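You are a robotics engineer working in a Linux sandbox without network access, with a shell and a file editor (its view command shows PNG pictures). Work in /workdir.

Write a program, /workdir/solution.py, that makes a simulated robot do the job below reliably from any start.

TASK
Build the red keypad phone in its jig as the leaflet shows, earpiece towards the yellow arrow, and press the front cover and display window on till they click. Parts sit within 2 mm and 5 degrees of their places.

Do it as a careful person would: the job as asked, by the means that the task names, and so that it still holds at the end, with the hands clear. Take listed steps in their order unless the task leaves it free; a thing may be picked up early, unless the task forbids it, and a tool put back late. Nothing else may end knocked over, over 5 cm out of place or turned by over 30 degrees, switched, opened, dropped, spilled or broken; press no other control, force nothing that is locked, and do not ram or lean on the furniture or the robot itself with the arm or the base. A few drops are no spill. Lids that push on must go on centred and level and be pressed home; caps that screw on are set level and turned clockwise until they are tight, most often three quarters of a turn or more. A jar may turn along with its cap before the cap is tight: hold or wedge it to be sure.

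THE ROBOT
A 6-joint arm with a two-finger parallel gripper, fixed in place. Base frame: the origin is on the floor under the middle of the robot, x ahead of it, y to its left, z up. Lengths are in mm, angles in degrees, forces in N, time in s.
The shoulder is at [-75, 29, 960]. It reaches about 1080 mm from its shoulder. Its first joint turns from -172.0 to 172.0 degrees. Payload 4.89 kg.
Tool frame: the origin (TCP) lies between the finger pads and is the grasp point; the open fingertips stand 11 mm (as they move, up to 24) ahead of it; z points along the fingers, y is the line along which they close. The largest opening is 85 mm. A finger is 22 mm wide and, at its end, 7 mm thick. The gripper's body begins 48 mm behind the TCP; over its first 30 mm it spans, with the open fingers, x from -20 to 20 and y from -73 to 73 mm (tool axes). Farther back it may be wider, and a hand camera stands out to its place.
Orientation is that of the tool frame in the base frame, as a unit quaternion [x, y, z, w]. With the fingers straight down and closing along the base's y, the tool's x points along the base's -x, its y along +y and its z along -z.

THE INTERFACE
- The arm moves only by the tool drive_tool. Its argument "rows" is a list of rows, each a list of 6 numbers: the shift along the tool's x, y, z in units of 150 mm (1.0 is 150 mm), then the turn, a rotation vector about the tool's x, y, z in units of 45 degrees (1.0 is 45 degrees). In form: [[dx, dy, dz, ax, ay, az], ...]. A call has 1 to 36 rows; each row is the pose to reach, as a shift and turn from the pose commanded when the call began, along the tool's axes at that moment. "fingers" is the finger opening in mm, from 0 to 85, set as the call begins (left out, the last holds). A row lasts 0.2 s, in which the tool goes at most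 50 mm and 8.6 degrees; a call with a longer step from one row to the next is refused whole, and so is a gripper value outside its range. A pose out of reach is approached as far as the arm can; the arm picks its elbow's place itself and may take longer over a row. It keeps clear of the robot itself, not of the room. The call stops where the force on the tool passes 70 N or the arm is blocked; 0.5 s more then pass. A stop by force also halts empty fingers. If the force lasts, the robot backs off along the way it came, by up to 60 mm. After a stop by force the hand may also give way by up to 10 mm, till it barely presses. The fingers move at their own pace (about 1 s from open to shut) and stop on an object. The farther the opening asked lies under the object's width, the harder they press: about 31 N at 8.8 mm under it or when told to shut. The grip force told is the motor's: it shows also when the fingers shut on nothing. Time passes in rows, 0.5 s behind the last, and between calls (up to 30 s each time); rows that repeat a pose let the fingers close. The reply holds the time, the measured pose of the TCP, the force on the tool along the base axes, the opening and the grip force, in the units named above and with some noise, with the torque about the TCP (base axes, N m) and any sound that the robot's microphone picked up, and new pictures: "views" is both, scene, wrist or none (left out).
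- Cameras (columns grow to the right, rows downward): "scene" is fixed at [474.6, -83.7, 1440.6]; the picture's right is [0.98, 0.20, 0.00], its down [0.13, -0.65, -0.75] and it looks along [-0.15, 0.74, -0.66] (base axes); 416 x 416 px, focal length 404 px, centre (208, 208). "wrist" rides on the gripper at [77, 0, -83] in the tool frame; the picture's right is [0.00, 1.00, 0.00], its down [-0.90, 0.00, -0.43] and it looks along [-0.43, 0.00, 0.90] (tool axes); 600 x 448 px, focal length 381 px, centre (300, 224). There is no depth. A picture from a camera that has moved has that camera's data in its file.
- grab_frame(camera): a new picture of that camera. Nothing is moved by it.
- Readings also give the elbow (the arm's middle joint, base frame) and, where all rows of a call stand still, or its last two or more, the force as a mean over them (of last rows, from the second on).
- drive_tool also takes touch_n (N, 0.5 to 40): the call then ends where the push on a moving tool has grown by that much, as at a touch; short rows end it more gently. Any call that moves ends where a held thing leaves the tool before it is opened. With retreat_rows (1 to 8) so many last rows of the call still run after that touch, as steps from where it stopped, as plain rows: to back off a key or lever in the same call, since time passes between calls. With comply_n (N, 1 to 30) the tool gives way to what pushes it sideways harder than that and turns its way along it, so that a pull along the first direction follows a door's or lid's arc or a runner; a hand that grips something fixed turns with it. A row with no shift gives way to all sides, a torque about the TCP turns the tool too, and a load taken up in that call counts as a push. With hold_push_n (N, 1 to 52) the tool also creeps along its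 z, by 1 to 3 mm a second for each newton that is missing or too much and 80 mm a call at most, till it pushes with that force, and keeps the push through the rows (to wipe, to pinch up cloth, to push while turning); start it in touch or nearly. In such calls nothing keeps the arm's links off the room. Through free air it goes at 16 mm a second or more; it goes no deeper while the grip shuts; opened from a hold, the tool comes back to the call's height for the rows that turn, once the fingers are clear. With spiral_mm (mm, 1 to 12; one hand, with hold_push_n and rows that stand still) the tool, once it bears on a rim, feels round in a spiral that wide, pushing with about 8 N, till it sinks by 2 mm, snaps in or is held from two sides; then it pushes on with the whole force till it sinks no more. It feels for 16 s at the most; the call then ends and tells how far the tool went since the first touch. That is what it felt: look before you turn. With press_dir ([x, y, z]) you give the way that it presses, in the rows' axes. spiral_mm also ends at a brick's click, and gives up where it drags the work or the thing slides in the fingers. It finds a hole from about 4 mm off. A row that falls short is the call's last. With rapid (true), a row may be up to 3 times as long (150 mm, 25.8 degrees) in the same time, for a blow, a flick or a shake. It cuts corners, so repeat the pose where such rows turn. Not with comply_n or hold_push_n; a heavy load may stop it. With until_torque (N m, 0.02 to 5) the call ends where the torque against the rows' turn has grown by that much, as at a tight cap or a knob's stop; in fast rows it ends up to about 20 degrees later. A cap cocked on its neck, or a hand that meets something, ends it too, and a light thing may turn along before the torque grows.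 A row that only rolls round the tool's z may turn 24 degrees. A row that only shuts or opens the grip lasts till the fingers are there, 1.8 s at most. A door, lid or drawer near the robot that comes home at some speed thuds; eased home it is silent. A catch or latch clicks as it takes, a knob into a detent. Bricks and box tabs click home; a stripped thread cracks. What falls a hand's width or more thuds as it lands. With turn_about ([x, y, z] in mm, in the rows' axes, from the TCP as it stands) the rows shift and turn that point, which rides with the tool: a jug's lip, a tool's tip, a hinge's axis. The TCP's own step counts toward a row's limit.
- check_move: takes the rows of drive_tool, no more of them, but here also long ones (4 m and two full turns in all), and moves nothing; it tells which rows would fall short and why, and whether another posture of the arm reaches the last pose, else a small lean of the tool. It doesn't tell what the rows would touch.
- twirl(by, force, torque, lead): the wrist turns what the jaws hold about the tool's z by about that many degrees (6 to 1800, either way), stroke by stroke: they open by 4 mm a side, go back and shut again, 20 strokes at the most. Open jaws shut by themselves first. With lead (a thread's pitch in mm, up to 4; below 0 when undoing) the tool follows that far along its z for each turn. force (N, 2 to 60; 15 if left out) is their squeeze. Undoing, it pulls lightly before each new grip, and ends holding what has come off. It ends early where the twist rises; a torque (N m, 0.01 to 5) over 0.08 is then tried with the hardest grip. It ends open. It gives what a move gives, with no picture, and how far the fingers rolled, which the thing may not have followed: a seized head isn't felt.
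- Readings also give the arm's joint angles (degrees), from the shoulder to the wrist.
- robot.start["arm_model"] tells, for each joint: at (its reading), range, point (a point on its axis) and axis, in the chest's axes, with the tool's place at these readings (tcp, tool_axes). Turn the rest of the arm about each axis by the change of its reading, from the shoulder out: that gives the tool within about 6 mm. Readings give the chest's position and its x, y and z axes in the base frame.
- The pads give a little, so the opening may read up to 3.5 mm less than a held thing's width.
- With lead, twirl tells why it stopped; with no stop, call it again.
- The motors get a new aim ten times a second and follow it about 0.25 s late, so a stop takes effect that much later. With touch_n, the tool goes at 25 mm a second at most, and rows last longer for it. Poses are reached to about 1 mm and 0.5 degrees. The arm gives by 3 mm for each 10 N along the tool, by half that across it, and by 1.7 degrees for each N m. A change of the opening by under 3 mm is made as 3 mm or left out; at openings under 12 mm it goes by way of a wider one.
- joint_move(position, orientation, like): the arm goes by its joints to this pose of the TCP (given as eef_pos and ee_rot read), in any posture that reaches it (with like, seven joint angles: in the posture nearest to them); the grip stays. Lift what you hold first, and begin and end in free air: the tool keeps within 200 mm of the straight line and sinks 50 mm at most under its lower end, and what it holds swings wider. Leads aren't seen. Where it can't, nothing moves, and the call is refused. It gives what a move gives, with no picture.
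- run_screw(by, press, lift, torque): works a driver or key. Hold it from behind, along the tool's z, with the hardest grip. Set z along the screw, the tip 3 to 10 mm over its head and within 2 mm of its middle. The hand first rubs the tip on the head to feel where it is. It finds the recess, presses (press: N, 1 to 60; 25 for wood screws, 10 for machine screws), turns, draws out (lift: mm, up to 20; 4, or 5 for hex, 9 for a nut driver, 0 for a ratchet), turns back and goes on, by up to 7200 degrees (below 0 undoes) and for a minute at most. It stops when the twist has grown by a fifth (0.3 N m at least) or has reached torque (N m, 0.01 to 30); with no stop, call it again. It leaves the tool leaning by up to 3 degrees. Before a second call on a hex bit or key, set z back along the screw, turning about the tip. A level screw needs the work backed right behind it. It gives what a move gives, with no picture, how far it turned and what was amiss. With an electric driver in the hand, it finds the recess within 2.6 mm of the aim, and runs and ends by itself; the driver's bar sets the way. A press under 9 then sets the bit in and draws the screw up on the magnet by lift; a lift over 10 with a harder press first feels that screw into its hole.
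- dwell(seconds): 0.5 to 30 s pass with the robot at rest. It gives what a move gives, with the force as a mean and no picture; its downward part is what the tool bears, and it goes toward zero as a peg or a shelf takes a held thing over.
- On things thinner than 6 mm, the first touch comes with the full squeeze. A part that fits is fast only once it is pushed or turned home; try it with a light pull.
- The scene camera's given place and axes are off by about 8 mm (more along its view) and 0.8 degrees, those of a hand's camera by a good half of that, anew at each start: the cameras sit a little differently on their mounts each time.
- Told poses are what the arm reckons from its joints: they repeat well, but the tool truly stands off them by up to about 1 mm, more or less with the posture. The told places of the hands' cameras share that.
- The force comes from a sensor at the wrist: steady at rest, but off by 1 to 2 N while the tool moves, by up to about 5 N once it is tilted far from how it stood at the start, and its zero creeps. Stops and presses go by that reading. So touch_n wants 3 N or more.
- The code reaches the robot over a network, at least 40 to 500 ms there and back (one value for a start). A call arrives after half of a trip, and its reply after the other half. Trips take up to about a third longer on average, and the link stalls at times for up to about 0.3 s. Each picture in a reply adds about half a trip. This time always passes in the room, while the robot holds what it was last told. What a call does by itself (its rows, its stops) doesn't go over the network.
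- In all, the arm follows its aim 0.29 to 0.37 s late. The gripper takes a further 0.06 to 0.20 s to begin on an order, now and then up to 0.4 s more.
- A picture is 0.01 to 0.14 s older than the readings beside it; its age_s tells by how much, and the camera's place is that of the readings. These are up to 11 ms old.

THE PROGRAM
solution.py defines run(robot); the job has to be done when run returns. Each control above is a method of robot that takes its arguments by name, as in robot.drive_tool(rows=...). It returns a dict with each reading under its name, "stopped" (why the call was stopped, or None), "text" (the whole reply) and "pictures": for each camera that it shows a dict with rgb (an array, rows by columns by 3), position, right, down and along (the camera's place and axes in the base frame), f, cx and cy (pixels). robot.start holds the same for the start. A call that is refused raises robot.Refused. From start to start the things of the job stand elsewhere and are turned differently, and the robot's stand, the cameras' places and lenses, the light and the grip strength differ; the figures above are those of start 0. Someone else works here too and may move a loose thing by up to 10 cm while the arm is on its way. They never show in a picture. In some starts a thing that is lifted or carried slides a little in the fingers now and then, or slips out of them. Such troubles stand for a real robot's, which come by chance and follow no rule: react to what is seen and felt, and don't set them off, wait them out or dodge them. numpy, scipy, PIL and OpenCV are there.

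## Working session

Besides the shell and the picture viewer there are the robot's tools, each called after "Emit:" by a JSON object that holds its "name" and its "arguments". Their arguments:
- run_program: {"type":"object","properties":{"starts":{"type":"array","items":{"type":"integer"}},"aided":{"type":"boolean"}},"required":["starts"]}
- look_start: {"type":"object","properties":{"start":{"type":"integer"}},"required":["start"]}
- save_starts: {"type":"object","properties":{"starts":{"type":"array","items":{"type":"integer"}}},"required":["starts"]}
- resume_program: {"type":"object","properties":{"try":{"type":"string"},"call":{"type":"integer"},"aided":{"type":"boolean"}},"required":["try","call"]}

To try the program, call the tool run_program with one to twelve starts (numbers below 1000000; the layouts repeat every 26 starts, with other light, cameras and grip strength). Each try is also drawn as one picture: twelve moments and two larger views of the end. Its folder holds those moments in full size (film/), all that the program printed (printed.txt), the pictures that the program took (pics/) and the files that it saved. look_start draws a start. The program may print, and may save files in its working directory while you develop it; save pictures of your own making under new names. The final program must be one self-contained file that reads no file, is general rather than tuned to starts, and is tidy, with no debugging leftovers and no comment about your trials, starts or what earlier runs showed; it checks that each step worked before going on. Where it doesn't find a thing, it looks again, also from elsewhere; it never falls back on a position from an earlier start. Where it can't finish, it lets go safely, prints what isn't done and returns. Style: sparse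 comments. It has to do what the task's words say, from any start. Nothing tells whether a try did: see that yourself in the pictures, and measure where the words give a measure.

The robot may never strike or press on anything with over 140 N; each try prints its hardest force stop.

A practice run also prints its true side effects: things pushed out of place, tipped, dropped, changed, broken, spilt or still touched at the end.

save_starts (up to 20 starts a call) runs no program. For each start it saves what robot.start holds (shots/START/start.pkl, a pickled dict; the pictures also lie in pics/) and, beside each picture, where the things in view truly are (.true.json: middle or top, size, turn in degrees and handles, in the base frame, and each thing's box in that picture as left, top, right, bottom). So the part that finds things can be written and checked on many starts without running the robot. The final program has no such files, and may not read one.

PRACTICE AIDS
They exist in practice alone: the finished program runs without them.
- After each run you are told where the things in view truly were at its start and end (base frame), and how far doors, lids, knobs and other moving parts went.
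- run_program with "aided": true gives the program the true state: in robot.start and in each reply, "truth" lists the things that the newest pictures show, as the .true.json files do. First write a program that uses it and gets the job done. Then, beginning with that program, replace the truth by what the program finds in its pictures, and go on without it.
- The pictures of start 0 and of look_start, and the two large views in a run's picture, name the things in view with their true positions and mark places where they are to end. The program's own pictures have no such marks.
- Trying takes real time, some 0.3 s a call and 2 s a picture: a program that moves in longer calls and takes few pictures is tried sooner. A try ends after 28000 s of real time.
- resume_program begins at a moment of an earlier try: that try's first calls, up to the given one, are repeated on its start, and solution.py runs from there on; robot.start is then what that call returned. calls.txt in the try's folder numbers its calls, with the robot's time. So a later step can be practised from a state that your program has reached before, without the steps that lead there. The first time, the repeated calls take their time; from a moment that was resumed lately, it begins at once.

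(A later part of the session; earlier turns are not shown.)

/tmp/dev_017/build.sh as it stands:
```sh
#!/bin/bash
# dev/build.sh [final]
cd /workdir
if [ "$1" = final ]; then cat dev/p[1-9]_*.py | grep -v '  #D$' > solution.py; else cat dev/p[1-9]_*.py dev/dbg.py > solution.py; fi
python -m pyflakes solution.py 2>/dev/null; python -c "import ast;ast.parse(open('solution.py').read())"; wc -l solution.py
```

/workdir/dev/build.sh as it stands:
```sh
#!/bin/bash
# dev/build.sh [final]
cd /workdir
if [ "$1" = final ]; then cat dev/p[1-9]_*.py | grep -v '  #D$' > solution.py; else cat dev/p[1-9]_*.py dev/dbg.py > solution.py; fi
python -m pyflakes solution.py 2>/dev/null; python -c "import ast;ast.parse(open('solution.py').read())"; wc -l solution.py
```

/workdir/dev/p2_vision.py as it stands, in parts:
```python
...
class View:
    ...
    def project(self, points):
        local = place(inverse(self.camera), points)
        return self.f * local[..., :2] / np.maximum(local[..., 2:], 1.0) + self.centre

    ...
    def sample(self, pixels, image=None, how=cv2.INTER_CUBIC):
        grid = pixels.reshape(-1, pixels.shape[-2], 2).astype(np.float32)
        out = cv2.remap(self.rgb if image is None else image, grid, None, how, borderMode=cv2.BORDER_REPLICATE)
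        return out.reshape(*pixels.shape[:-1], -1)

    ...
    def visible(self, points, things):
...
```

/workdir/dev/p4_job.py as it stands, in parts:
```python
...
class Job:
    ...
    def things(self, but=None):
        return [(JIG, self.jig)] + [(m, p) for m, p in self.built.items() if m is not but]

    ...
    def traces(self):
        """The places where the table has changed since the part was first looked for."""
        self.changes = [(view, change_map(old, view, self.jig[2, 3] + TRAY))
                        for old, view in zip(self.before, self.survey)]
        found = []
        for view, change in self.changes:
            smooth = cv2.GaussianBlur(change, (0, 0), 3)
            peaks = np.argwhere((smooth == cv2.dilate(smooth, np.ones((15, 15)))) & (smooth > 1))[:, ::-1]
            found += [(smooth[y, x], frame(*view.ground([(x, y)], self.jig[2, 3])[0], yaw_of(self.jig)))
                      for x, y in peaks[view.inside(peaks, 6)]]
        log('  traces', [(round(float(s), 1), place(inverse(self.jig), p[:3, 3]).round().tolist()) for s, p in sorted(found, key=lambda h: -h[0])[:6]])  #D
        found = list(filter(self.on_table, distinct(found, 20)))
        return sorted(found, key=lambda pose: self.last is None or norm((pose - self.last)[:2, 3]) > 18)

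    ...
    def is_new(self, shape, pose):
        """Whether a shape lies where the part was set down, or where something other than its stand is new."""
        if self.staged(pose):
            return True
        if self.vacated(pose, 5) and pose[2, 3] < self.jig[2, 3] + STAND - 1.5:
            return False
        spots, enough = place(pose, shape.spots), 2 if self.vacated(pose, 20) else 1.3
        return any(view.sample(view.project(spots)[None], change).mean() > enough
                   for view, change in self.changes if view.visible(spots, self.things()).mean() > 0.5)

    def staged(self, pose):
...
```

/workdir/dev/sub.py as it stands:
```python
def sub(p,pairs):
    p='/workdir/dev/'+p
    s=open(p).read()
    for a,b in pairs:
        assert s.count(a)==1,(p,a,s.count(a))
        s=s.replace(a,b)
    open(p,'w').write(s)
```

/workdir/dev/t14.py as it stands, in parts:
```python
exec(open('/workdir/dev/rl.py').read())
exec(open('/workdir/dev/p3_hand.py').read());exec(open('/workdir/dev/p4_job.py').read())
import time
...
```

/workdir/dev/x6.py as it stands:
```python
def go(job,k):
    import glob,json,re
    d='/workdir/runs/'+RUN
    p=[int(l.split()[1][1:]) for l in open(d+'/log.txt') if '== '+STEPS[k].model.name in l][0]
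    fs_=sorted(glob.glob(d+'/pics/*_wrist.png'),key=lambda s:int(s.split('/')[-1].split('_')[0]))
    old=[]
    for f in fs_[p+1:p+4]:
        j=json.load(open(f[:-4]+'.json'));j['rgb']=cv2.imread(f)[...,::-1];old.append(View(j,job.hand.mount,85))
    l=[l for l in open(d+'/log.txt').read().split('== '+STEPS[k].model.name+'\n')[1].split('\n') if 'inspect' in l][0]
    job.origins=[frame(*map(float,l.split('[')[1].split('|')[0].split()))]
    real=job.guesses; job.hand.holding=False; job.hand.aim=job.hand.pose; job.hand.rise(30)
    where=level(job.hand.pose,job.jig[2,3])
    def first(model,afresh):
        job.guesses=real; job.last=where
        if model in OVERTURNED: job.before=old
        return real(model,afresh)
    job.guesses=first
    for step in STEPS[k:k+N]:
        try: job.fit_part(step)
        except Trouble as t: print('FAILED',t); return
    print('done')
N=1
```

```bash
cd /workdir && cat > /tmp/e.py <<'E'
exec(open('dev/sub.py').read())
sub('p4_job.py',[
("""        return any(view.sample(view.project(spots)[None], change).mean() > enough
                   for view, change in self.changes if view.visible(spots, self.things()).mean() > 0.5)
""","""        for view, change in self.changes:
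            shown = spots[view.visible(spots, self.things())]
            if len(shown) > len(spots) / 4 and view.sample(view.project(shown)[None], change).mean() > enough:
                return True
        return False
"""),
])
E
python /tmp/e.py; time OMP_NUM_THREADS=1 OPENBLAS_NUM_THREADS=1 timeout 570 python dev/t19.py 041_start36 041_start38 041_start41 039_start35; sed -n '/== shaker/,/== circ/p' runs/041_start41/log.txt | grep -E "inspect|DROP|traces|before|miss|==|grasp|drag" | cut -c1-200;  sed -n '/== earp/,/== key/p' runs/039_start35/log.txt | grep -E "inspect|DROP|traces|before|miss|==|grasp|drag" | cut -c1-200
```

```text
24
041_start36 k4 p90 old 0.45 0 [111.  10. -10.] | new 0.49 0 [110.   9.  -7.] tilt 1
041_start36 k4 p92 old 0.49 None [115. -17.  -7.] | new 0.46 0 [110.   8.  -6.] tilt 0
041_start36 k4 p106 old 0.20 0 [106.  21.   1.] | new 0.18 90 [110.  23. -10.] tilt 29
041_start36 k4 p114 old 0.20 0 [105.  20.   3.] | new 0.18 0 [112.  27. -17.] tilt 8
041_start38 k2 p52 old 0.30 90 [-61. -61. -10.] | new 0.43 90 [-60. -63.  -5.] tilt 29
041_start38 k2 p72 old 0.27 0 [-60. -71.  -8.] | new 0.41 90 [-60. -63.  -5.] tilt 29
041_start38 k2 p83 old 0.22 90 [-62. -61. -10.] | new 0.31 90 [-60. -64. -14.] tilt 0
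041_start38 k2 p87 old 0.20 0 [ 1. 79. -6.] | new 0.13 0 [ 3. 80. -6.] tilt 13
041_start38 k4 p223 old 0.26 45 [ 63.   9. -12.] | new 0.28 90 [67. 12. -8.] tilt 4
041_start38 k4 p232 old 0.24 0 [ 61.   5. -16.] | new 0.24 0 [ 62.   7. -13.] tilt 0
041_start38 k4 p239 old 0.20 0 [ 63.  15. -12.] | new 0.32 0 [ 65.  17. -14.] tilt 1
041_start41 k2 p52 old 0.52 0 [-141. -114.   -7.] | new 0.52 0 [-141. -114.   -7.] tilt 1
041_start41 k4 p94 old 0.35 90 [52.  1. -9.] | new 0.36 90 [56.  5. -7.] tilt 20
041_start41 k4 p96 old 0.21 0 [ 60.  17. -15.] | new 0.23 0 [ 65.  16. -15.] tilt 28
041_start41 k4 p101 old 0.36 90 [ 58.  19. -15.] | new 0.39 90 [ 60.  18. -12.] tilt 0
041_start41 k4 p103 old 0.40 90 [ 64.  19. -10.] | new 0.38 90 [ 64.  20. -10.] tilt 14
041_start41 k7 p156 old 0.20 None [-280. -121.   -3.] | new 0.19 0 [-279. -142.  -14.] tilt 30
041_start41 k7 p158 old 0.43 0 [-18.  48.  12.] | new 0.43 0 [-19.  48.  11.] tilt 0
039_start35 k4 p114 old 0.35 None [ 87.  -7. -13.] | new 0.35 None [ 87.  -7. -13.] tilt 3
039_start35 k7 p159 old 0.21 0 [-262. -101.  -10.] | new 0.21 0 [-261. -103.   -7.] tilt 25
039_start35 k7 p161 old 0.20 None [-23.  63.  11.] | new 0.18 90 [-8. 63.  8.] tilt 0
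039_start35 k7 p163 old 0.20 0 [ 16. -44.  18.] | new 0.18 0 [-19. -42.  19.] tilt 19
039_start35 k7 p165 old 0.20 0 [-28. -33.  -0.] | new 0.23 None [-17.  -2.  15.] tilt 23
039_start35 k7 p167 old 0.20 None [215. -10.  -7.] | new 0.16 0 [229. -15. -11.] tilt 0
c231 p80 == shaker motor
c241 p85   inspect [ 491.66  369.53  751.90 | -1.91 -0.42  -15.77] q0.50 [ 277.83 -139.7    -0.26] None [0.5]
c241 p85   grasp [ -2.5    0.   -26.32] yaw 180.00 16 0 True 11 3.40 4.86
c243 p86   before [ 0.1   0.08 -0.   -0.01 -0.02 -0.24] s0.69 c0.55 v1.00
c248 p87   DROP [54.61  2.73 22.06 12.65  3.15  3.29]
c256 p89   inspect [ 434.56  630.02  747.33 |  5.10 17.40  -46.22] q0.11 [52.74  3.31 -5.15] None [0.11]
c262 p92   traces [(8.4, [55.0, -3.0, 0.0]), (6.6, [59.0, -2.0, 0.0]), (2.0, [280.0, -146.0, 0.0]), (1.9, [274.0, -135.0, 0.0]), (1.5, [10.0, -40.0, 0.0]), (1.1, [28.0, -48.0, 0.0])]
c266 p94   inspect [ 432.59  628.81  743.08 |  0.01  0.33   44.64] q0.35 [52.22  1.05 -9.4 ] 90 [0.19 0.27 0.35 0.3  0.32]
c266 p94   grasp [ -0.04  -0.   -33.52] yaw 180.00 5.40 0 False 11 0.00 -12.00
c266 p94   drag [10.61 10.61  0.01] [ 433.71  627.75  779.39 |  0.00 -20.00  -45.21]
c269 p94   dragged [14.89 -0.15  0.81] [0.4, -0.7, -1.7]
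c274 p96   inspect [ 448.86  634.69  737.17 |  3.93 -23.77   44.32] q0.21 [ 59.53  16.74 -15.31] 0 [0.17 0.2  0.2  0.2  0.21]
c280 p99   traces [(4.8, [66.0, 9.0, 0.0]), (4.1, [61.0, 5.0, 0.0]), (1.9, [273.0, -135.0, 0.0]), (1.8, [281.0, -145.0, 0.0]), (1.6, [38.0, 68.0, 0.0]), (1.6, [10.0, -40.0, 0.0])]
c284 p101   inspect [ 449.47  636.93  737.82 |  0.07 -0.12   30.41] q0.36 [ 58.37  18.75 -14.66] 90 [0.2  0.33 0.36 0.24 0.2 ]
c284 p101   grasp [  0.03  -0.02 -38.74] yaw 0.00 5.40 0 False 11 0.00 -12.00
c284 p101   drag [10.61 10.61  0.01] [ 449.46  636.91  770.80 |  0.00 -0.00 -135.21]
c287 p101   dragged [14.94  0.49  6.4 ] [0.3, 0.0, -0.6]
c292 p103   inspect [ 454.14  633.27  742.14 | -0.97 14.02   42.53] q0.40 [ 64.24  19.49 -10.34] 90 [0.08 0.2  0.4  0.2  0.2 ]
c292 p103   grasp [ -0.37   0.03 -27.71] yaw 90.00 15.80 0 False 11 5.00 4.05
c297 p105   before [ 0.61 -0.19 -0.   -0.02  0.01  0.21] s0.59 c0.92 v0.83
c310 p108   inspect [ 295.85  566.75  739.83 | -0.36 -0.47   34.65] q0.49 [  -0.07 -139.71  -12.65] 90 [0.12 0.29 0.49 0.25 0.18]
c310 p108   grasp [ -0.    12.4  -24.14] yaw 90.00 15.80 52 True 11 5.00 4.70
c312 p109   before [-0.15  0.38 -0.   -0.01 -0.    0.15] s0.64 c0.98 v0.83
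c325 p112   inspect [ 296.08  566.26  740.01 | -0.22 -0.08   35.14] q0.49 [   0.44 -139.89  -12.47] 90 [0.12 0.3  0.49 0.24 0.2 ]
c325 p112   grasp [ -0.    12.4  -24.14] yaw 90.00 15.80 52 True 11 5.00 4.70
c327 p113   before [ 0.14  0.28 -0.    0.02  0.   -0.15] s0.57 c0.98 v0.83
c340 p116   inspect [ 295.31  566.07  740.02 |  0.99  0.74  123.34] q0.49 [   0.03 -140.57  -12.46] None [0.49]
c340 p116   grasp [ -2.5    0.   -26.32] yaw 180.00 16 0 True 11 3.40 4.86
c342 p117   before [ 0.04  0.01 -0.   -0.   -0.01 -0.03] s0.72 c0.78 v1.00
c359 p123   inspect [ 424.81  675.48  754.47 | -0.06  0.53  -45.75] q0.56 [13.62 28.42  1.93] None [0.56]
c362 p123 == circuit board
c452 p145 == earpiece
c462 p150   inspect [ 244.07  806.79  751.61 |  4.28 -0.78  148.10] q0.45 [-257.55 -107.85   -0.45] None [0.45]
c462 p150   grasp [  0.    -3.8  -25.22] yaw -90.00 16 0 True 11 3.20 4.78
c464 p151   before [ 0.03 -0.16 -0.   -0.01 -0.    0.36] s0.64 c0.96 v1.00
c469 p152   DROP [-11.66  43.69  24.14  -0.41   7.98   5.69]
c477 p154   inspect [ 537.16  762.74  752.64 | -1.14 -0.46  133.42] q0.20 [-19.88  69.21   0.66] None [0.2]
c483 p157   traces [(3.2, [-260.0, -107.0, -0.0]), (2.8, [-15.0, 66.0, -0.0]), (2.3, [-255.0, -115.0, -0.0]), (2.0, [-24.0, 62.0, -0.0]), (1.9, [-263.0, -106.0, -0.0]), (1.4, [27.0, -53.0, 0.0])]
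c487 p159   inspect [ 245.65  814.36  741.57 | -24.41  0.90  143.81] q0.21 [-261.81 -101.41  -10.49] 0 [0.2  0.2  0.2  0.2  0.21]
c491 p161   inspect [ 530.41  760.79  763.15 | 11.20  0.14  134.71] q0.20 [-23.25  63.05  11.18] None [0.2  0.2  0.2  0.17 0.2 ]
c495 p163   inspect [ 481.70  657.34  769.69 |  0.08  0.04   43.72] q0.20 [ 15.89 -44.39  17.79] 0 [0.1 0.2 0.2 0.2 0.2]
c499 p165   inspect [ 458.86  696.69  751.85 |  0.06 -0.02   46.97] q0.20 [-28.12 -32.9   -0.09] 0 [0.12 0.2  0.2  0.2  0.2 ]
c503 p167   inspect [ 646.29  540.06  744.44 |  1.41 -1.60   31.37] q0.20 [215.08 -10.13  -7.34] None [0.2  0.2  0.2  0.16 0.2 ]
c509 p170   inspect [ 538.36  764.76  763.57 |  0.39 -0.01  135.27] q0.20 [-20.47  71.49  11.6 ] 0 [0.13 0.2  0.2  0.18 0.2 ]
c513 p172   inspect [ 524.51  740.01  761.18 |  0.27  0.16  145.97] q0.26 [-12.65  44.22   9.22] 90 [0.2  0.2  0.26 0.2  0.2 ]
c513 p172   grasp [  0.01   0.02 -28.89] yaw -90.00 15.80 0 False 11 3.20 3.69
c517 p174   before [-0.51  0.07 -0.   -0.   -0.01  0.6 ] s0.63 c0.96 v0.90
c530 p177   inspect [ 402.53  601.79  739.32 |  0.65  1.01   36.05] q0.48 [  -0.41 -139.72  -12.55] None [0.48]
c530 p177   grasp [  0.    -3.8  -25.22] yaw -90.00 16 0 True 11 3.00 4.74
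c532 p178   before [-0.16  0.18  0.   -0.   -0.   -0.27] s0.54 c0.25 v1.00
c555 p187   inspect [ 540.78  734.66  761.77 |  0.03 -0.94  -47.38] q0.54 [ 2.6  52.01  9.82] None [0.54]
c558 p187 == key mat
real	1m32.562s
user	2m59.098s
sys	0m0.827s
```

View /tmp/a.png

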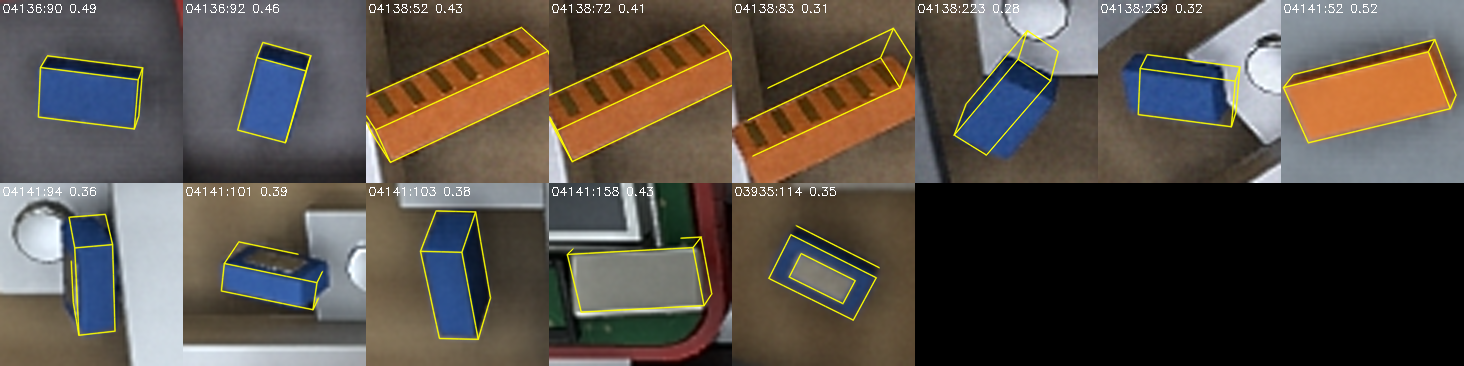

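```bash
cd /workdir && sed -i 's/fs_\[p+1:p+4\]/fs_[p+1:p+(5 if int(RUN[:3])>41 else 4)]/' dev/x6.py; dev/build.sh final; awk 'length>120' solution.py; dev/build.sh; cat dev/x5.py >> solution.py
```

```text
1567 solution.py
1643 solution.py
```

Emit:
{"name": "run_program", "arguments": {"starts": [36,38,46,47,49,50,51,52]}}

```text
start 36: the program ran to its end; ended at 1161 s after 602 calls; force stops 0; side effects: none; picture: runs/042_start36/film.png
truly, at the start (base frame, mm): red back shell middle [384.0, 394.0, 746.0], turned -31.0 degrees; small white battery middle [222.0, 790.0, 755.0], turned -34.0 degrees; round loudspeaker middle [620.0, 434.0, 755.0], turned -45.0 degrees; orange aerial block middle [180.0, 728.0, 755.0], turned -34.0 degrees; blue shaker motor middle [585.0, 398.0, 755.0], turned -45.0 degrees; long green circuit board middle [260.0, 716.0, 754.0], turned -34.0 degrees; small display middle [544.0, 453.0, 754.0], turned -45.0 degrees; silver earpiece middle [160.0, 699.0, 754.0], turned -34.0 degrees; rubber key mat middle [602.0, 512.0, 756.0], turned -45.0 degrees; red front cover middle [500.0, 536.0, 749.0], turned 145.0 degrees; display window middle [666.0, 473.0, 754.0], turned -45.0 degrees; left phone parts board middle [266.0, 712.0, 746.0], turned -34.0 degrees; green swab tube middle [115.0, 854.0, 777.0], turned -45.0 degrees; blue pump cap middle [176.0, 881.0, 753.0], turned -45.0 degrees; short dust brush middle [72.0, 890.0, 782.0], turned -45.0 degrees; white spray pump middle [137.0, 921.0, 758.0], turned -45.0 degrees
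truly, at the end (base frame, mm): red back shell middle [431.0, 630.0, 758.0], turned -45.0 degrees; small display middle [448.0, 646.0, 764.0], turned -45.0 degrees; rubber key mat middle [415.0, 613.0, 766.0], turned -45.0 degrees; red front cover middle [431.0, 630.0, 764.0], turned -45.0 degrees; display window middle [448.0, 647.0, 769.0], turned -45.0 degrees; keypad phone leaflet middle [619.0, 788.0, 873.0], turned -50.0 degrees; left phone parts board middle [265.0, 713.0, 746.0], turned -34.0 degrees; right phone parts board middle [571.0, 490.0, 746.0], turned -45.0 degrees
back shell: it slipped on purpose
battery: it slipped out of the fingers
aerial block: it slipped on purpose
loudspeaker: it slipped on purpose
shaker motor: it slipped on purpose
circuit board: it slipped on purpose
display: it slipped on purpose
earpiece: it slipped on purpose
display window: it slipped on purpose
The phone is built.

start 38: the program ran to its end; ended at 1539 s after 773 calls; force stops 0; side effects: none; picture: runs/042_start38/film.png
truly, at the start (base frame, mm): red back shell middle [361.0, 630.0, 746.0], turned 61.0 degrees; small white battery middle [184.0, 921.0, 755.0], turned -29.0 degrees; round loudspeaker middle [620.0, 586.0, 755.0], turned -43.0 degrees; orange aerial block middle [148.0, 855.0, 755.0], turned -29.0 degrees; blue shaker motor middle [586.0, 550.0, 755.0], turned -43.0 degrees; long green circuit board middle [229.0, 850.0, 754.0], turned -29.0 degrees; small display middle [542.0, 603.0, 754.0], turned -43.0 degrees; silver earpiece middle [131.0, 824.0, 754.0], turned -29.0 degrees; rubber key mat middle [599.0, 664.0, 756.0], turned -43.0 degrees; red front cover middle [511.0, 686.0, 749.0], turned -43.0 degrees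; display window middle [664.0, 627.0, 754.0], turned -43.0 degrees
truly, at the end (base frame, mm): red back shell middle [432.0, 771.0, 758.0], turned -45.0 degrees; long green circuit board middle [432.0, 771.0, 762.0], turned -45.0 degrees; small display middle [449.0, 787.0, 764.0], turned -45.0 degrees; rubber key mat middle [415.0, 754.0, 766.0], turned -45.0 degrees; red front cover middle [432.0, 771.0, 764.0], turned -45.0 degrees; display window middle [448.0, 788.0, 769.0], turned -45.0 degrees; keypad phone leaflet middle [608.0, 967.0, 873.0], turned -57.0 degrees; right phone parts board middle [568.0, 641.0, 746.0], turned -43.0 degrees; left phone parts board middle [235.0, 847.0, 746.0], turned -29.0 degrees; blue pump cap middle [177.0, 1022.0, 753.0], turned -45.0 degrees; green swab tube middle [115.0, 995.0, 777.0], turned -45.0 degrees; white spray pump middle [137.0, 1062.0, 758.0], turned -45.0 degrees
aerial block: it slipped on purpose
loudspeaker: it slipped on purpose
shaker motor: it slipped on purpose
circuit board: it slipped on purpose
circuit board: the fingers missed it
circuit board: it slipped out of the fingers
display: it slipped on purpose
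earpiece: it slipped on purpose
The phone is built.

start 46: the program ran to its end; ended at 1048 s after 557 calls; force stops 0; side effects: none; picture: runs/042_start46/film.png
truly, at the start (base frame, mm): red back shell middle [240.0, 780.0, 751.0], turned -46.0 degrees; small white battery middle [161.0, 919.0, 755.0], turned -46.0 degrees; round loudspeaker middle [428.0, 438.0, 755.0], turned -79.0 degrees; orange aerial block middle [107.0, 867.0, 755.0], turned -46.0 degrees; blue shaker motor middle [379.0, 429.0, 755.0], turned -79.0 degrees; long green circuit board middle [183.0, 839.0, 754.0], turned -46.0 degrees; small display middle [376.0, 497.0, 754.0], turned -79.0 degrees; silver earpiece middle [82.0, 843.0, 754.0], turned -46.0 degrees; rubber key mat middle [458.0, 513.0, 756.0], turned -79.0 degrees; red front cover middle [400.0, 582.0, 749.0], turned -79.0 degrees; display window middle [488.0, 445.0, 754.0], turned -79.0 degrees; right phone parts board middle [419.0, 513.0, 746.0], turned -79.0 degrees
truly, at the end (base frame, mm): red back shell middle [361.0, 700.0, 758.0], turned -45.0 degrees; long green circuit board middle [360.0, 700.0, 762.0], turned -46.0 degrees; small display middle [378.0, 716.0, 764.0], turned -46.0 degrees; rubber key mat middle [344.0, 684.0, 766.0], turned -46.0 degrees; red front cover middle [361.0, 700.0, 764.0], turned -45.0 degrees; display window middle [378.0, 717.0, 769.0], turned -45.0 degrees; keypad phone leaflet middle [525.0, 888.0, 873.0], turned -35.0 degrees; right phone parts board middle [419.0, 513.0, 746.0], turned -79.0 degrees; left phone parts board middle [188.0, 834.0, 746.0], turned -46.0 degrees; blue pump cap middle [106.0, 952.0, 753.0], turned -45.0 degrees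; green swab tube middle [45.0, 924.0, 777.0], turned -45.0 degrees; white spray pump middle [66.0, 991.0, 758.0], turned -45.0 degrees
battery: the fingers missed it
aerial block: it slipped on purpose
loudspeaker: it slipped on purpose
shaker motor: it slipped on purpose
earpiece: it slipped on purpose
key mat: it slipped on purpose
front cover: it slipped on purpose
display window: it slipped on purpose
The phone is built.

start 47: the program ran to its end; ended at 1637 s after 703 calls; force stops 0; side effects: none; picture: runs/042_start47/film.png
truly, at the start (base frame, mm): red back shell middle [248.0, 805.0, 751.0], turned 163.0 degrees; small white battery middle [185.0, 992.0, 755.0], turned -39.0 degrees; round loudspeaker middle [505.0, 534.0, 755.0], turned -70.0 degrees; orange aerial block middle [138.0, 933.0, 755.0], turned -39.0 degrees; blue shaker motor middle [458.0, 516.0, 755.0], turned -70.0 degrees; long green circuit board middle [217.0, 915.0, 754.0], turned -39.0 degrees; small display middle [443.0, 584.0, 754.0], turned -70.0 degrees; rubber key mat middle [521.0, 613.0, 756.0], turned -70.0 degrees; red front cover middle [453.0, 672.0, 749.0], turned -70.0 degrees; display window middle [563.0, 550.0, 754.0], turned -70.0 degrees; right phone parts board middle [483.0, 606.0, 746.0], turned -70.0 degrees
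truly, at the end (base frame, mm): red back shell middle [395.0, 806.0, 758.0], turned -45.0 degrees; small white battery middle [385.0, 796.0, 757.0], turned -45.0 degrees; round loudspeaker middle [410.0, 833.0, 757.0], turned -46.0 degrees; orange aerial block middle [363.0, 766.0, 757.0], turned 135.0 degrees; blue shaker motor middle [426.0, 816.0, 757.0], turned -44.0 degrees; long green circuit board middle [357.0, 864.0, 749.0], turned -41.0 degrees; small display middle [443.0, 584.0, 754.0], turned -70.0 degrees; rubber key mat middle [521.0, 613.0, 756.0], turned -70.0 degrees; red front cover middle [453.0, 672.0, 749.0], turned -70.0 degrees; display window middle [563.0, 550.0, 754.0], turned -70.0 degrees; left phone parts board middle [221.0, 911.0, 746.0], turned -39.0 degrees; keypad phone leaflet middle [572.0, 1002.0, 873.0], turned -55.0 degrees; blue pump cap middle [141.0, 1058.0, 753.0], turned -45.0 degrees; right phone parts board middle [483.0, 606.0, 746.0], turned -70.0 degrees; green swab tube middle [79.0, 1030.0, 777.0], turned -45.0 degrees; white spray pump middle [101.0, 1097.0, 758.0], turned -45.0 degrees
battery: it slipped on purpose
aerial block: it slipped on purpose
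aerial block: it is no longer where it was seen
loudspeaker: it slipped on purpose
shaker motor: it slipped on purpose
circuit board: it slipped on purpose
circuit board: the fingers missed it
circuit board: the fingers missed it
circuit board: the fingers missed it
circuit board: the fingers missed it
circuit board: the fingers missed it
circuit board: the fingers missed it
circuit board: the fingers missed it
circuit board: the fingers missed it
circuit board: the fingers missed it
circuit board: the fingers missed it
circuit board: the fingers missed it
circuit board: the fingers missed it
circuit board: the fingers missed it
Stopped: the circuit board could not be fitted. Not fitted: circuit board, display, earpiece, key mat, front cover, display window.

start 49: the program ran to its end; ended at 1243 s after 634 calls; force stops 0; side effects: none; picture: runs/042_start49/film.png
truly, at the start (base frame, mm): red back shell middle [209.0, 695.0, 751.0], turned 140.0 degrees; small white battery middle [83.0, 820.0, 755.0], turned -27.0 degrees; round loudspeaker middle [504.0, 443.0, 755.0], turned -49.0 degrees; orange aerial block middle [49.0, 753.0, 755.0], turned -27.0 degrees; blue shaker motor middle [466.0, 410.0, 755.0], turned -49.0 degrees; long green circuit board middle [130.0, 751.0, 754.0], turned -27.0 degrees; small display middle [430.0, 468.0, 754.0], turned -49.0 degrees; silver earpiece middle [33.0, 722.0, 754.0], turned -27.0 degrees; rubber key mat middle [493.0, 522.0, 756.0], turned -49.0 degrees; red front cover middle [408.0, 554.0, 749.0], turned -49.0 degrees; display window middle [553.0, 478.0, 754.0], turned -49.0 degrees; left phone parts board middle [136.0, 748.0, 746.0], turned -27.0 degrees; green swab tube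 middle [45.0, 924.0, 777.0], turned -45.0 degrees
truly, at the end (base frame, mm): red back shell middle [361.0, 701.0, 758.0], turned -45.0 degrees; long green circuit board middle [362.0, 701.0, 762.0], turned -45.0 degrees; small display middle [378.0, 717.0, 764.0], turned -45.0 degrees; rubber key mat middle [345.0, 684.0, 766.0], turned -45.0 degrees; red front cover middle [361.0, 701.0, 764.0], turned -45.0 degrees; display window middle [377.0, 717.0, 769.0], turned -45.0 degrees; keypad phone leaflet middle [478.0, 899.0, 873.0], turned -43.0 degrees; right phone parts board middle [459.0, 503.0, 746.0], turned -49.0 degrees; left phone parts board middle [136.0, 748.0, 746.0], turned -27.0 degrees; blue pump cap middle [106.0, 952.0, 753.0], turned -45.0 degrees; green swab tube middle [45.0, 924.0, 777.0], turned -45.0 degrees; white spray pump middle [66.0, 991.0, 758.0], turned -45.0 degrees
back shell: it slipped on purpose
aerial block: it slipped on purpose
loudspeaker: it slipped on purpose
shaker motor: it slipped on purpose
earpiece: it slipped on purpose
key mat: it slipped on purpose
The phone is built.

start 50: the program ran to its end; ended at 1406 s after 652 calls; force stops 0; side effects: none; picture: runs/042_start50/film.png
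truly, at the start (base frame, mm): red back shell middle [242.0, 561.0, 746.0], turned -53.0 degrees; small white battery middle [258.0, 928.0, 755.0], turned -43.0 degrees; round loudspeaker middle [567.0, 428.0, 755.0], turned -55.0 degrees; orange aerial block middle [207.0, 873.0, 755.0], turned -43.0 degrees; long green circuit board middle [284.0, 849.0, 754.0], turned -43.0 degrees; small display middle [495.0, 460.0, 754.0], turned -55.0 degrees; rubber key mat middle [563.0, 508.0, 756.0], turned -55.0 degrees; red front cover middle [482.0, 548.0, 749.0], turned -55.0 degrees; display window middle [619.0, 458.0, 754.0], turned -55.0 degrees
truly, at the end (base frame, mm): red back shell middle [431.0, 701.0, 758.0], turned -45.0 degrees; small white battery middle [421.0, 691.0, 757.0], turned -45.0 degrees; round loudspeaker middle [445.0, 728.0, 757.0], turned -35.0 degrees; orange aerial block middle [399.0, 661.0, 757.0], turned -45.0 degrees; blue shaker motor middle [461.0, 711.0, 757.0], turned -45.0 degrees; long green circuit board middle [386.0, 744.0, 750.0], turned -45.0 degrees; small display middle [495.0, 460.0, 754.0], turned -55.0 degrees; rubber key mat middle [563.0, 508.0, 756.0], turned -55.0 degrees; red front cover middle [482.0, 548.0, 749.0], turned -55.0 degrees; display window middle [619.0, 458.0, 754.0], turned -55.0 degrees; left phone parts board middle [288.0, 844.0, 746.0], turned -43.0 degrees; keypad phone leaflet middle [638.0, 824.0, 873.0], turned -45.0 degrees; blue pump cap middle [176.0, 952.0, 753.0], turned -45.0 degrees; right phone parts board middle [528.0, 492.0, 746.0], turned -55.0 degrees; green swab tube middle [115.0, 924.0, 777.0], turned -45.0 degrees; white spray pump middle [137.0, 991.0, 758.0], turned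 -45.0 degrees
back shell: it slipped on purpose
battery: it slipped on purpose
battery: it slipped out of the fingers
aerial block: it slipped out of the fingers
loudspeaker: it slipped on purpose
shaker motor: it slipped on purpose
shaker motor: it slipped out of the fingers
circuit board: it slipped on purpose
circuit board: the fingers missed it
circuit board: the fingers missed it
circuit board: the fingers missed it
circuit board: the fingers missed it
circuit board: the fingers missed it
circuit board: the fingers missed it
circuit board: the fingers missed it
circuit board: the fingers missed it
circuit board: the fingers missed it
circuit board: the fingers missed it
circuit board: the fingers missed it
circuit board: the fingers missed it
circuit board: the fingers missed it
Stopped: the circuit board could not be fitted. Not fitted: circuit board, display, earpiece, key mat, front cover, display window.

start 51: the program ran to its end; ended at 1181 s after 644 calls; force stops 0; side effects: none; picture: runs/042_start51/film.png
truly, at the start (base frame, mm): red back shell middle [375.0, 572.0, 746.0], turned 128.0 degrees; small white battery middle [300.0, 861.0, 755.0], turned -61.0 degrees; round loudspeaker middle [631.0, 423.0, 755.0], turned -69.0 degrees; orange aerial block middle [234.0, 825.0, 755.0], turned -61.0 degrees; blue shaker motor middle [584.0, 405.0, 755.0], turned -69.0 degrees; long green circuit board middle [300.0, 777.0, 754.0], turned -61.0 degrees; small display middle [569.0, 472.0, 754.0], turned -69.0 degrees; silver earpiece middle [204.0, 808.0, 754.0], turned -61.0 degrees; rubber key mat middle [646.0, 502.0, 756.0], turned -69.0 degrees; red front cover middle [551.0, 600.0, 748.0], turned 114.0 degrees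; display window middle [688.0, 440.0, 754.0], turned -69.0 degrees; left phone parts board middle [303.0, 771.0, 746.0], turned -61.0 degrees; green swab tube middle [186.0, 924.0, 777.0], turned -45.0 degrees
truly, at the end (base frame, mm): red back shell middle [502.0, 700.0, 758.0], turned -45.0 degrees; long green circuit board middle [502.0, 700.0, 762.0], turned -45.0 degrees; small display middle [519.0, 716.0, 764.0], turned -45.0 degrees; rubber key mat middle [485.0, 683.0, 766.0], turned -45.0 degrees; red front cover middle [502.0, 700.0, 764.0], turned -46.0 degrees; display window middle [519.0, 716.0, 769.0], turned -45.0 degrees; keypad phone leaflet middle [722.0, 798.0, 873.0], turned -45.0 degrees; left phone parts board middle [303.0, 771.0, 746.0], turned -61.0 degrees; right phone parts board middle [608.0, 495.0, 746.0], turned -69.0 degrees; green swab tube middle [186.0, 924.0, 777.0], turned -45.0 degrees; white spray pump middle [208.0, 991.0, 758.0], turned -45.0 degrees
back shell: it is no longer where it was seen
back shell: it is no longer where it was seen
back shell: it slipped on purpose
aerial block: it slipped on purpose
loudspeaker: it slipped on purpose
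shaker motor: it slipped on purpose
circuit board: it slipped on purpose
circuit board: the fingers missed it
display: it slipped on purpose
earpiece: it slipped on purpose
earpiece: the fingers missed it
earpiece: it slipped out of the fingers
key mat: it slipped on purpose
The phone is built.

start 52: the program ran to its end; ended at 1411 s after 658 calls; force stops 0; side effects: none; picture: runs/042_start52/film.png
truly, at the start (base frame, mm): red back shell middle [310.0, 631.0, 751.0], turned 174.0 degrees; small white battery middle [214.0, 782.0, 755.0], turned -42.0 degrees; round loudspeaker middle [634.0, 424.0, 755.0], turned -47.0 degrees; orange aerial block middle [164.0, 727.0, 755.0], turned -42.0 degrees; blue shaker motor middle [598.0, 390.0, 755.0], turned -47.0 degrees; long green circuit board middle [241.0, 703.0, 754.0], turned -42.0 degrees; small display middle [559.0, 447.0, 754.0], turned -47.0 degrees; silver earpiece middle [140.0, 701.0, 754.0], turned -42.0 degrees; rubber key mat middle [619.0, 503.0, 756.0], turned -47.0 degrees; red front cover middle [534.0, 532.0, 749.0], turned -47.0 degrees; display window middle [681.0, 462.0, 754.0], turned -47.0 degrees; left phone parts board middle [247.0, 699.0, 746.0], turned -42.0 degrees
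truly, at the end (base frame, mm): red back shell middle [467.0, 665.0, 758.0], turned -45.0 degrees; long green circuit board middle [467.0, 665.0, 762.0], turned -45.0 degrees; small display middle [483.0, 681.0, 764.0], turned -45.0 degrees; rubber key mat middle [450.0, 648.0, 766.0], turned -45.0 degrees; red front cover middle [467.0, 665.0, 764.0], turned -45.0 degrees; display window middle [483.0, 682.0, 769.0], turned -45.0 degrees; keypad phone leaflet middle [622.0, 815.0, 873.0], turned -49.0 degrees; right phone parts board middle [587.0, 482.0, 746.0], turned -47.0 degrees; left phone parts board middle [247.0, 699.0, 746.0], turned -42.0 degrees; blue pump cap middle [212.0, 916.0, 753.0], turned -45.0 degrees; green swab tube middle [151.0, 889.0, 777.0], turned -45.0 degrees; white spray pump middle [173.0, 956.0, 758.0], turned -45.0 degrees
battery: it slipped on purpose
battery: it slipped out of the fingers
battery: the fingers missed it
battery: it slipped out of the fingers
aerial block: it slipped on purpose
loudspeaker: it slipped on purpose
loudspeaker: it slipped out of the fingers
shaker motor: it slipped on purpose
circuit board: it slipped on purpose
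circuit board: it slipped out of the fingers
earpiece: it slipped on purpose
The phone is built.
```

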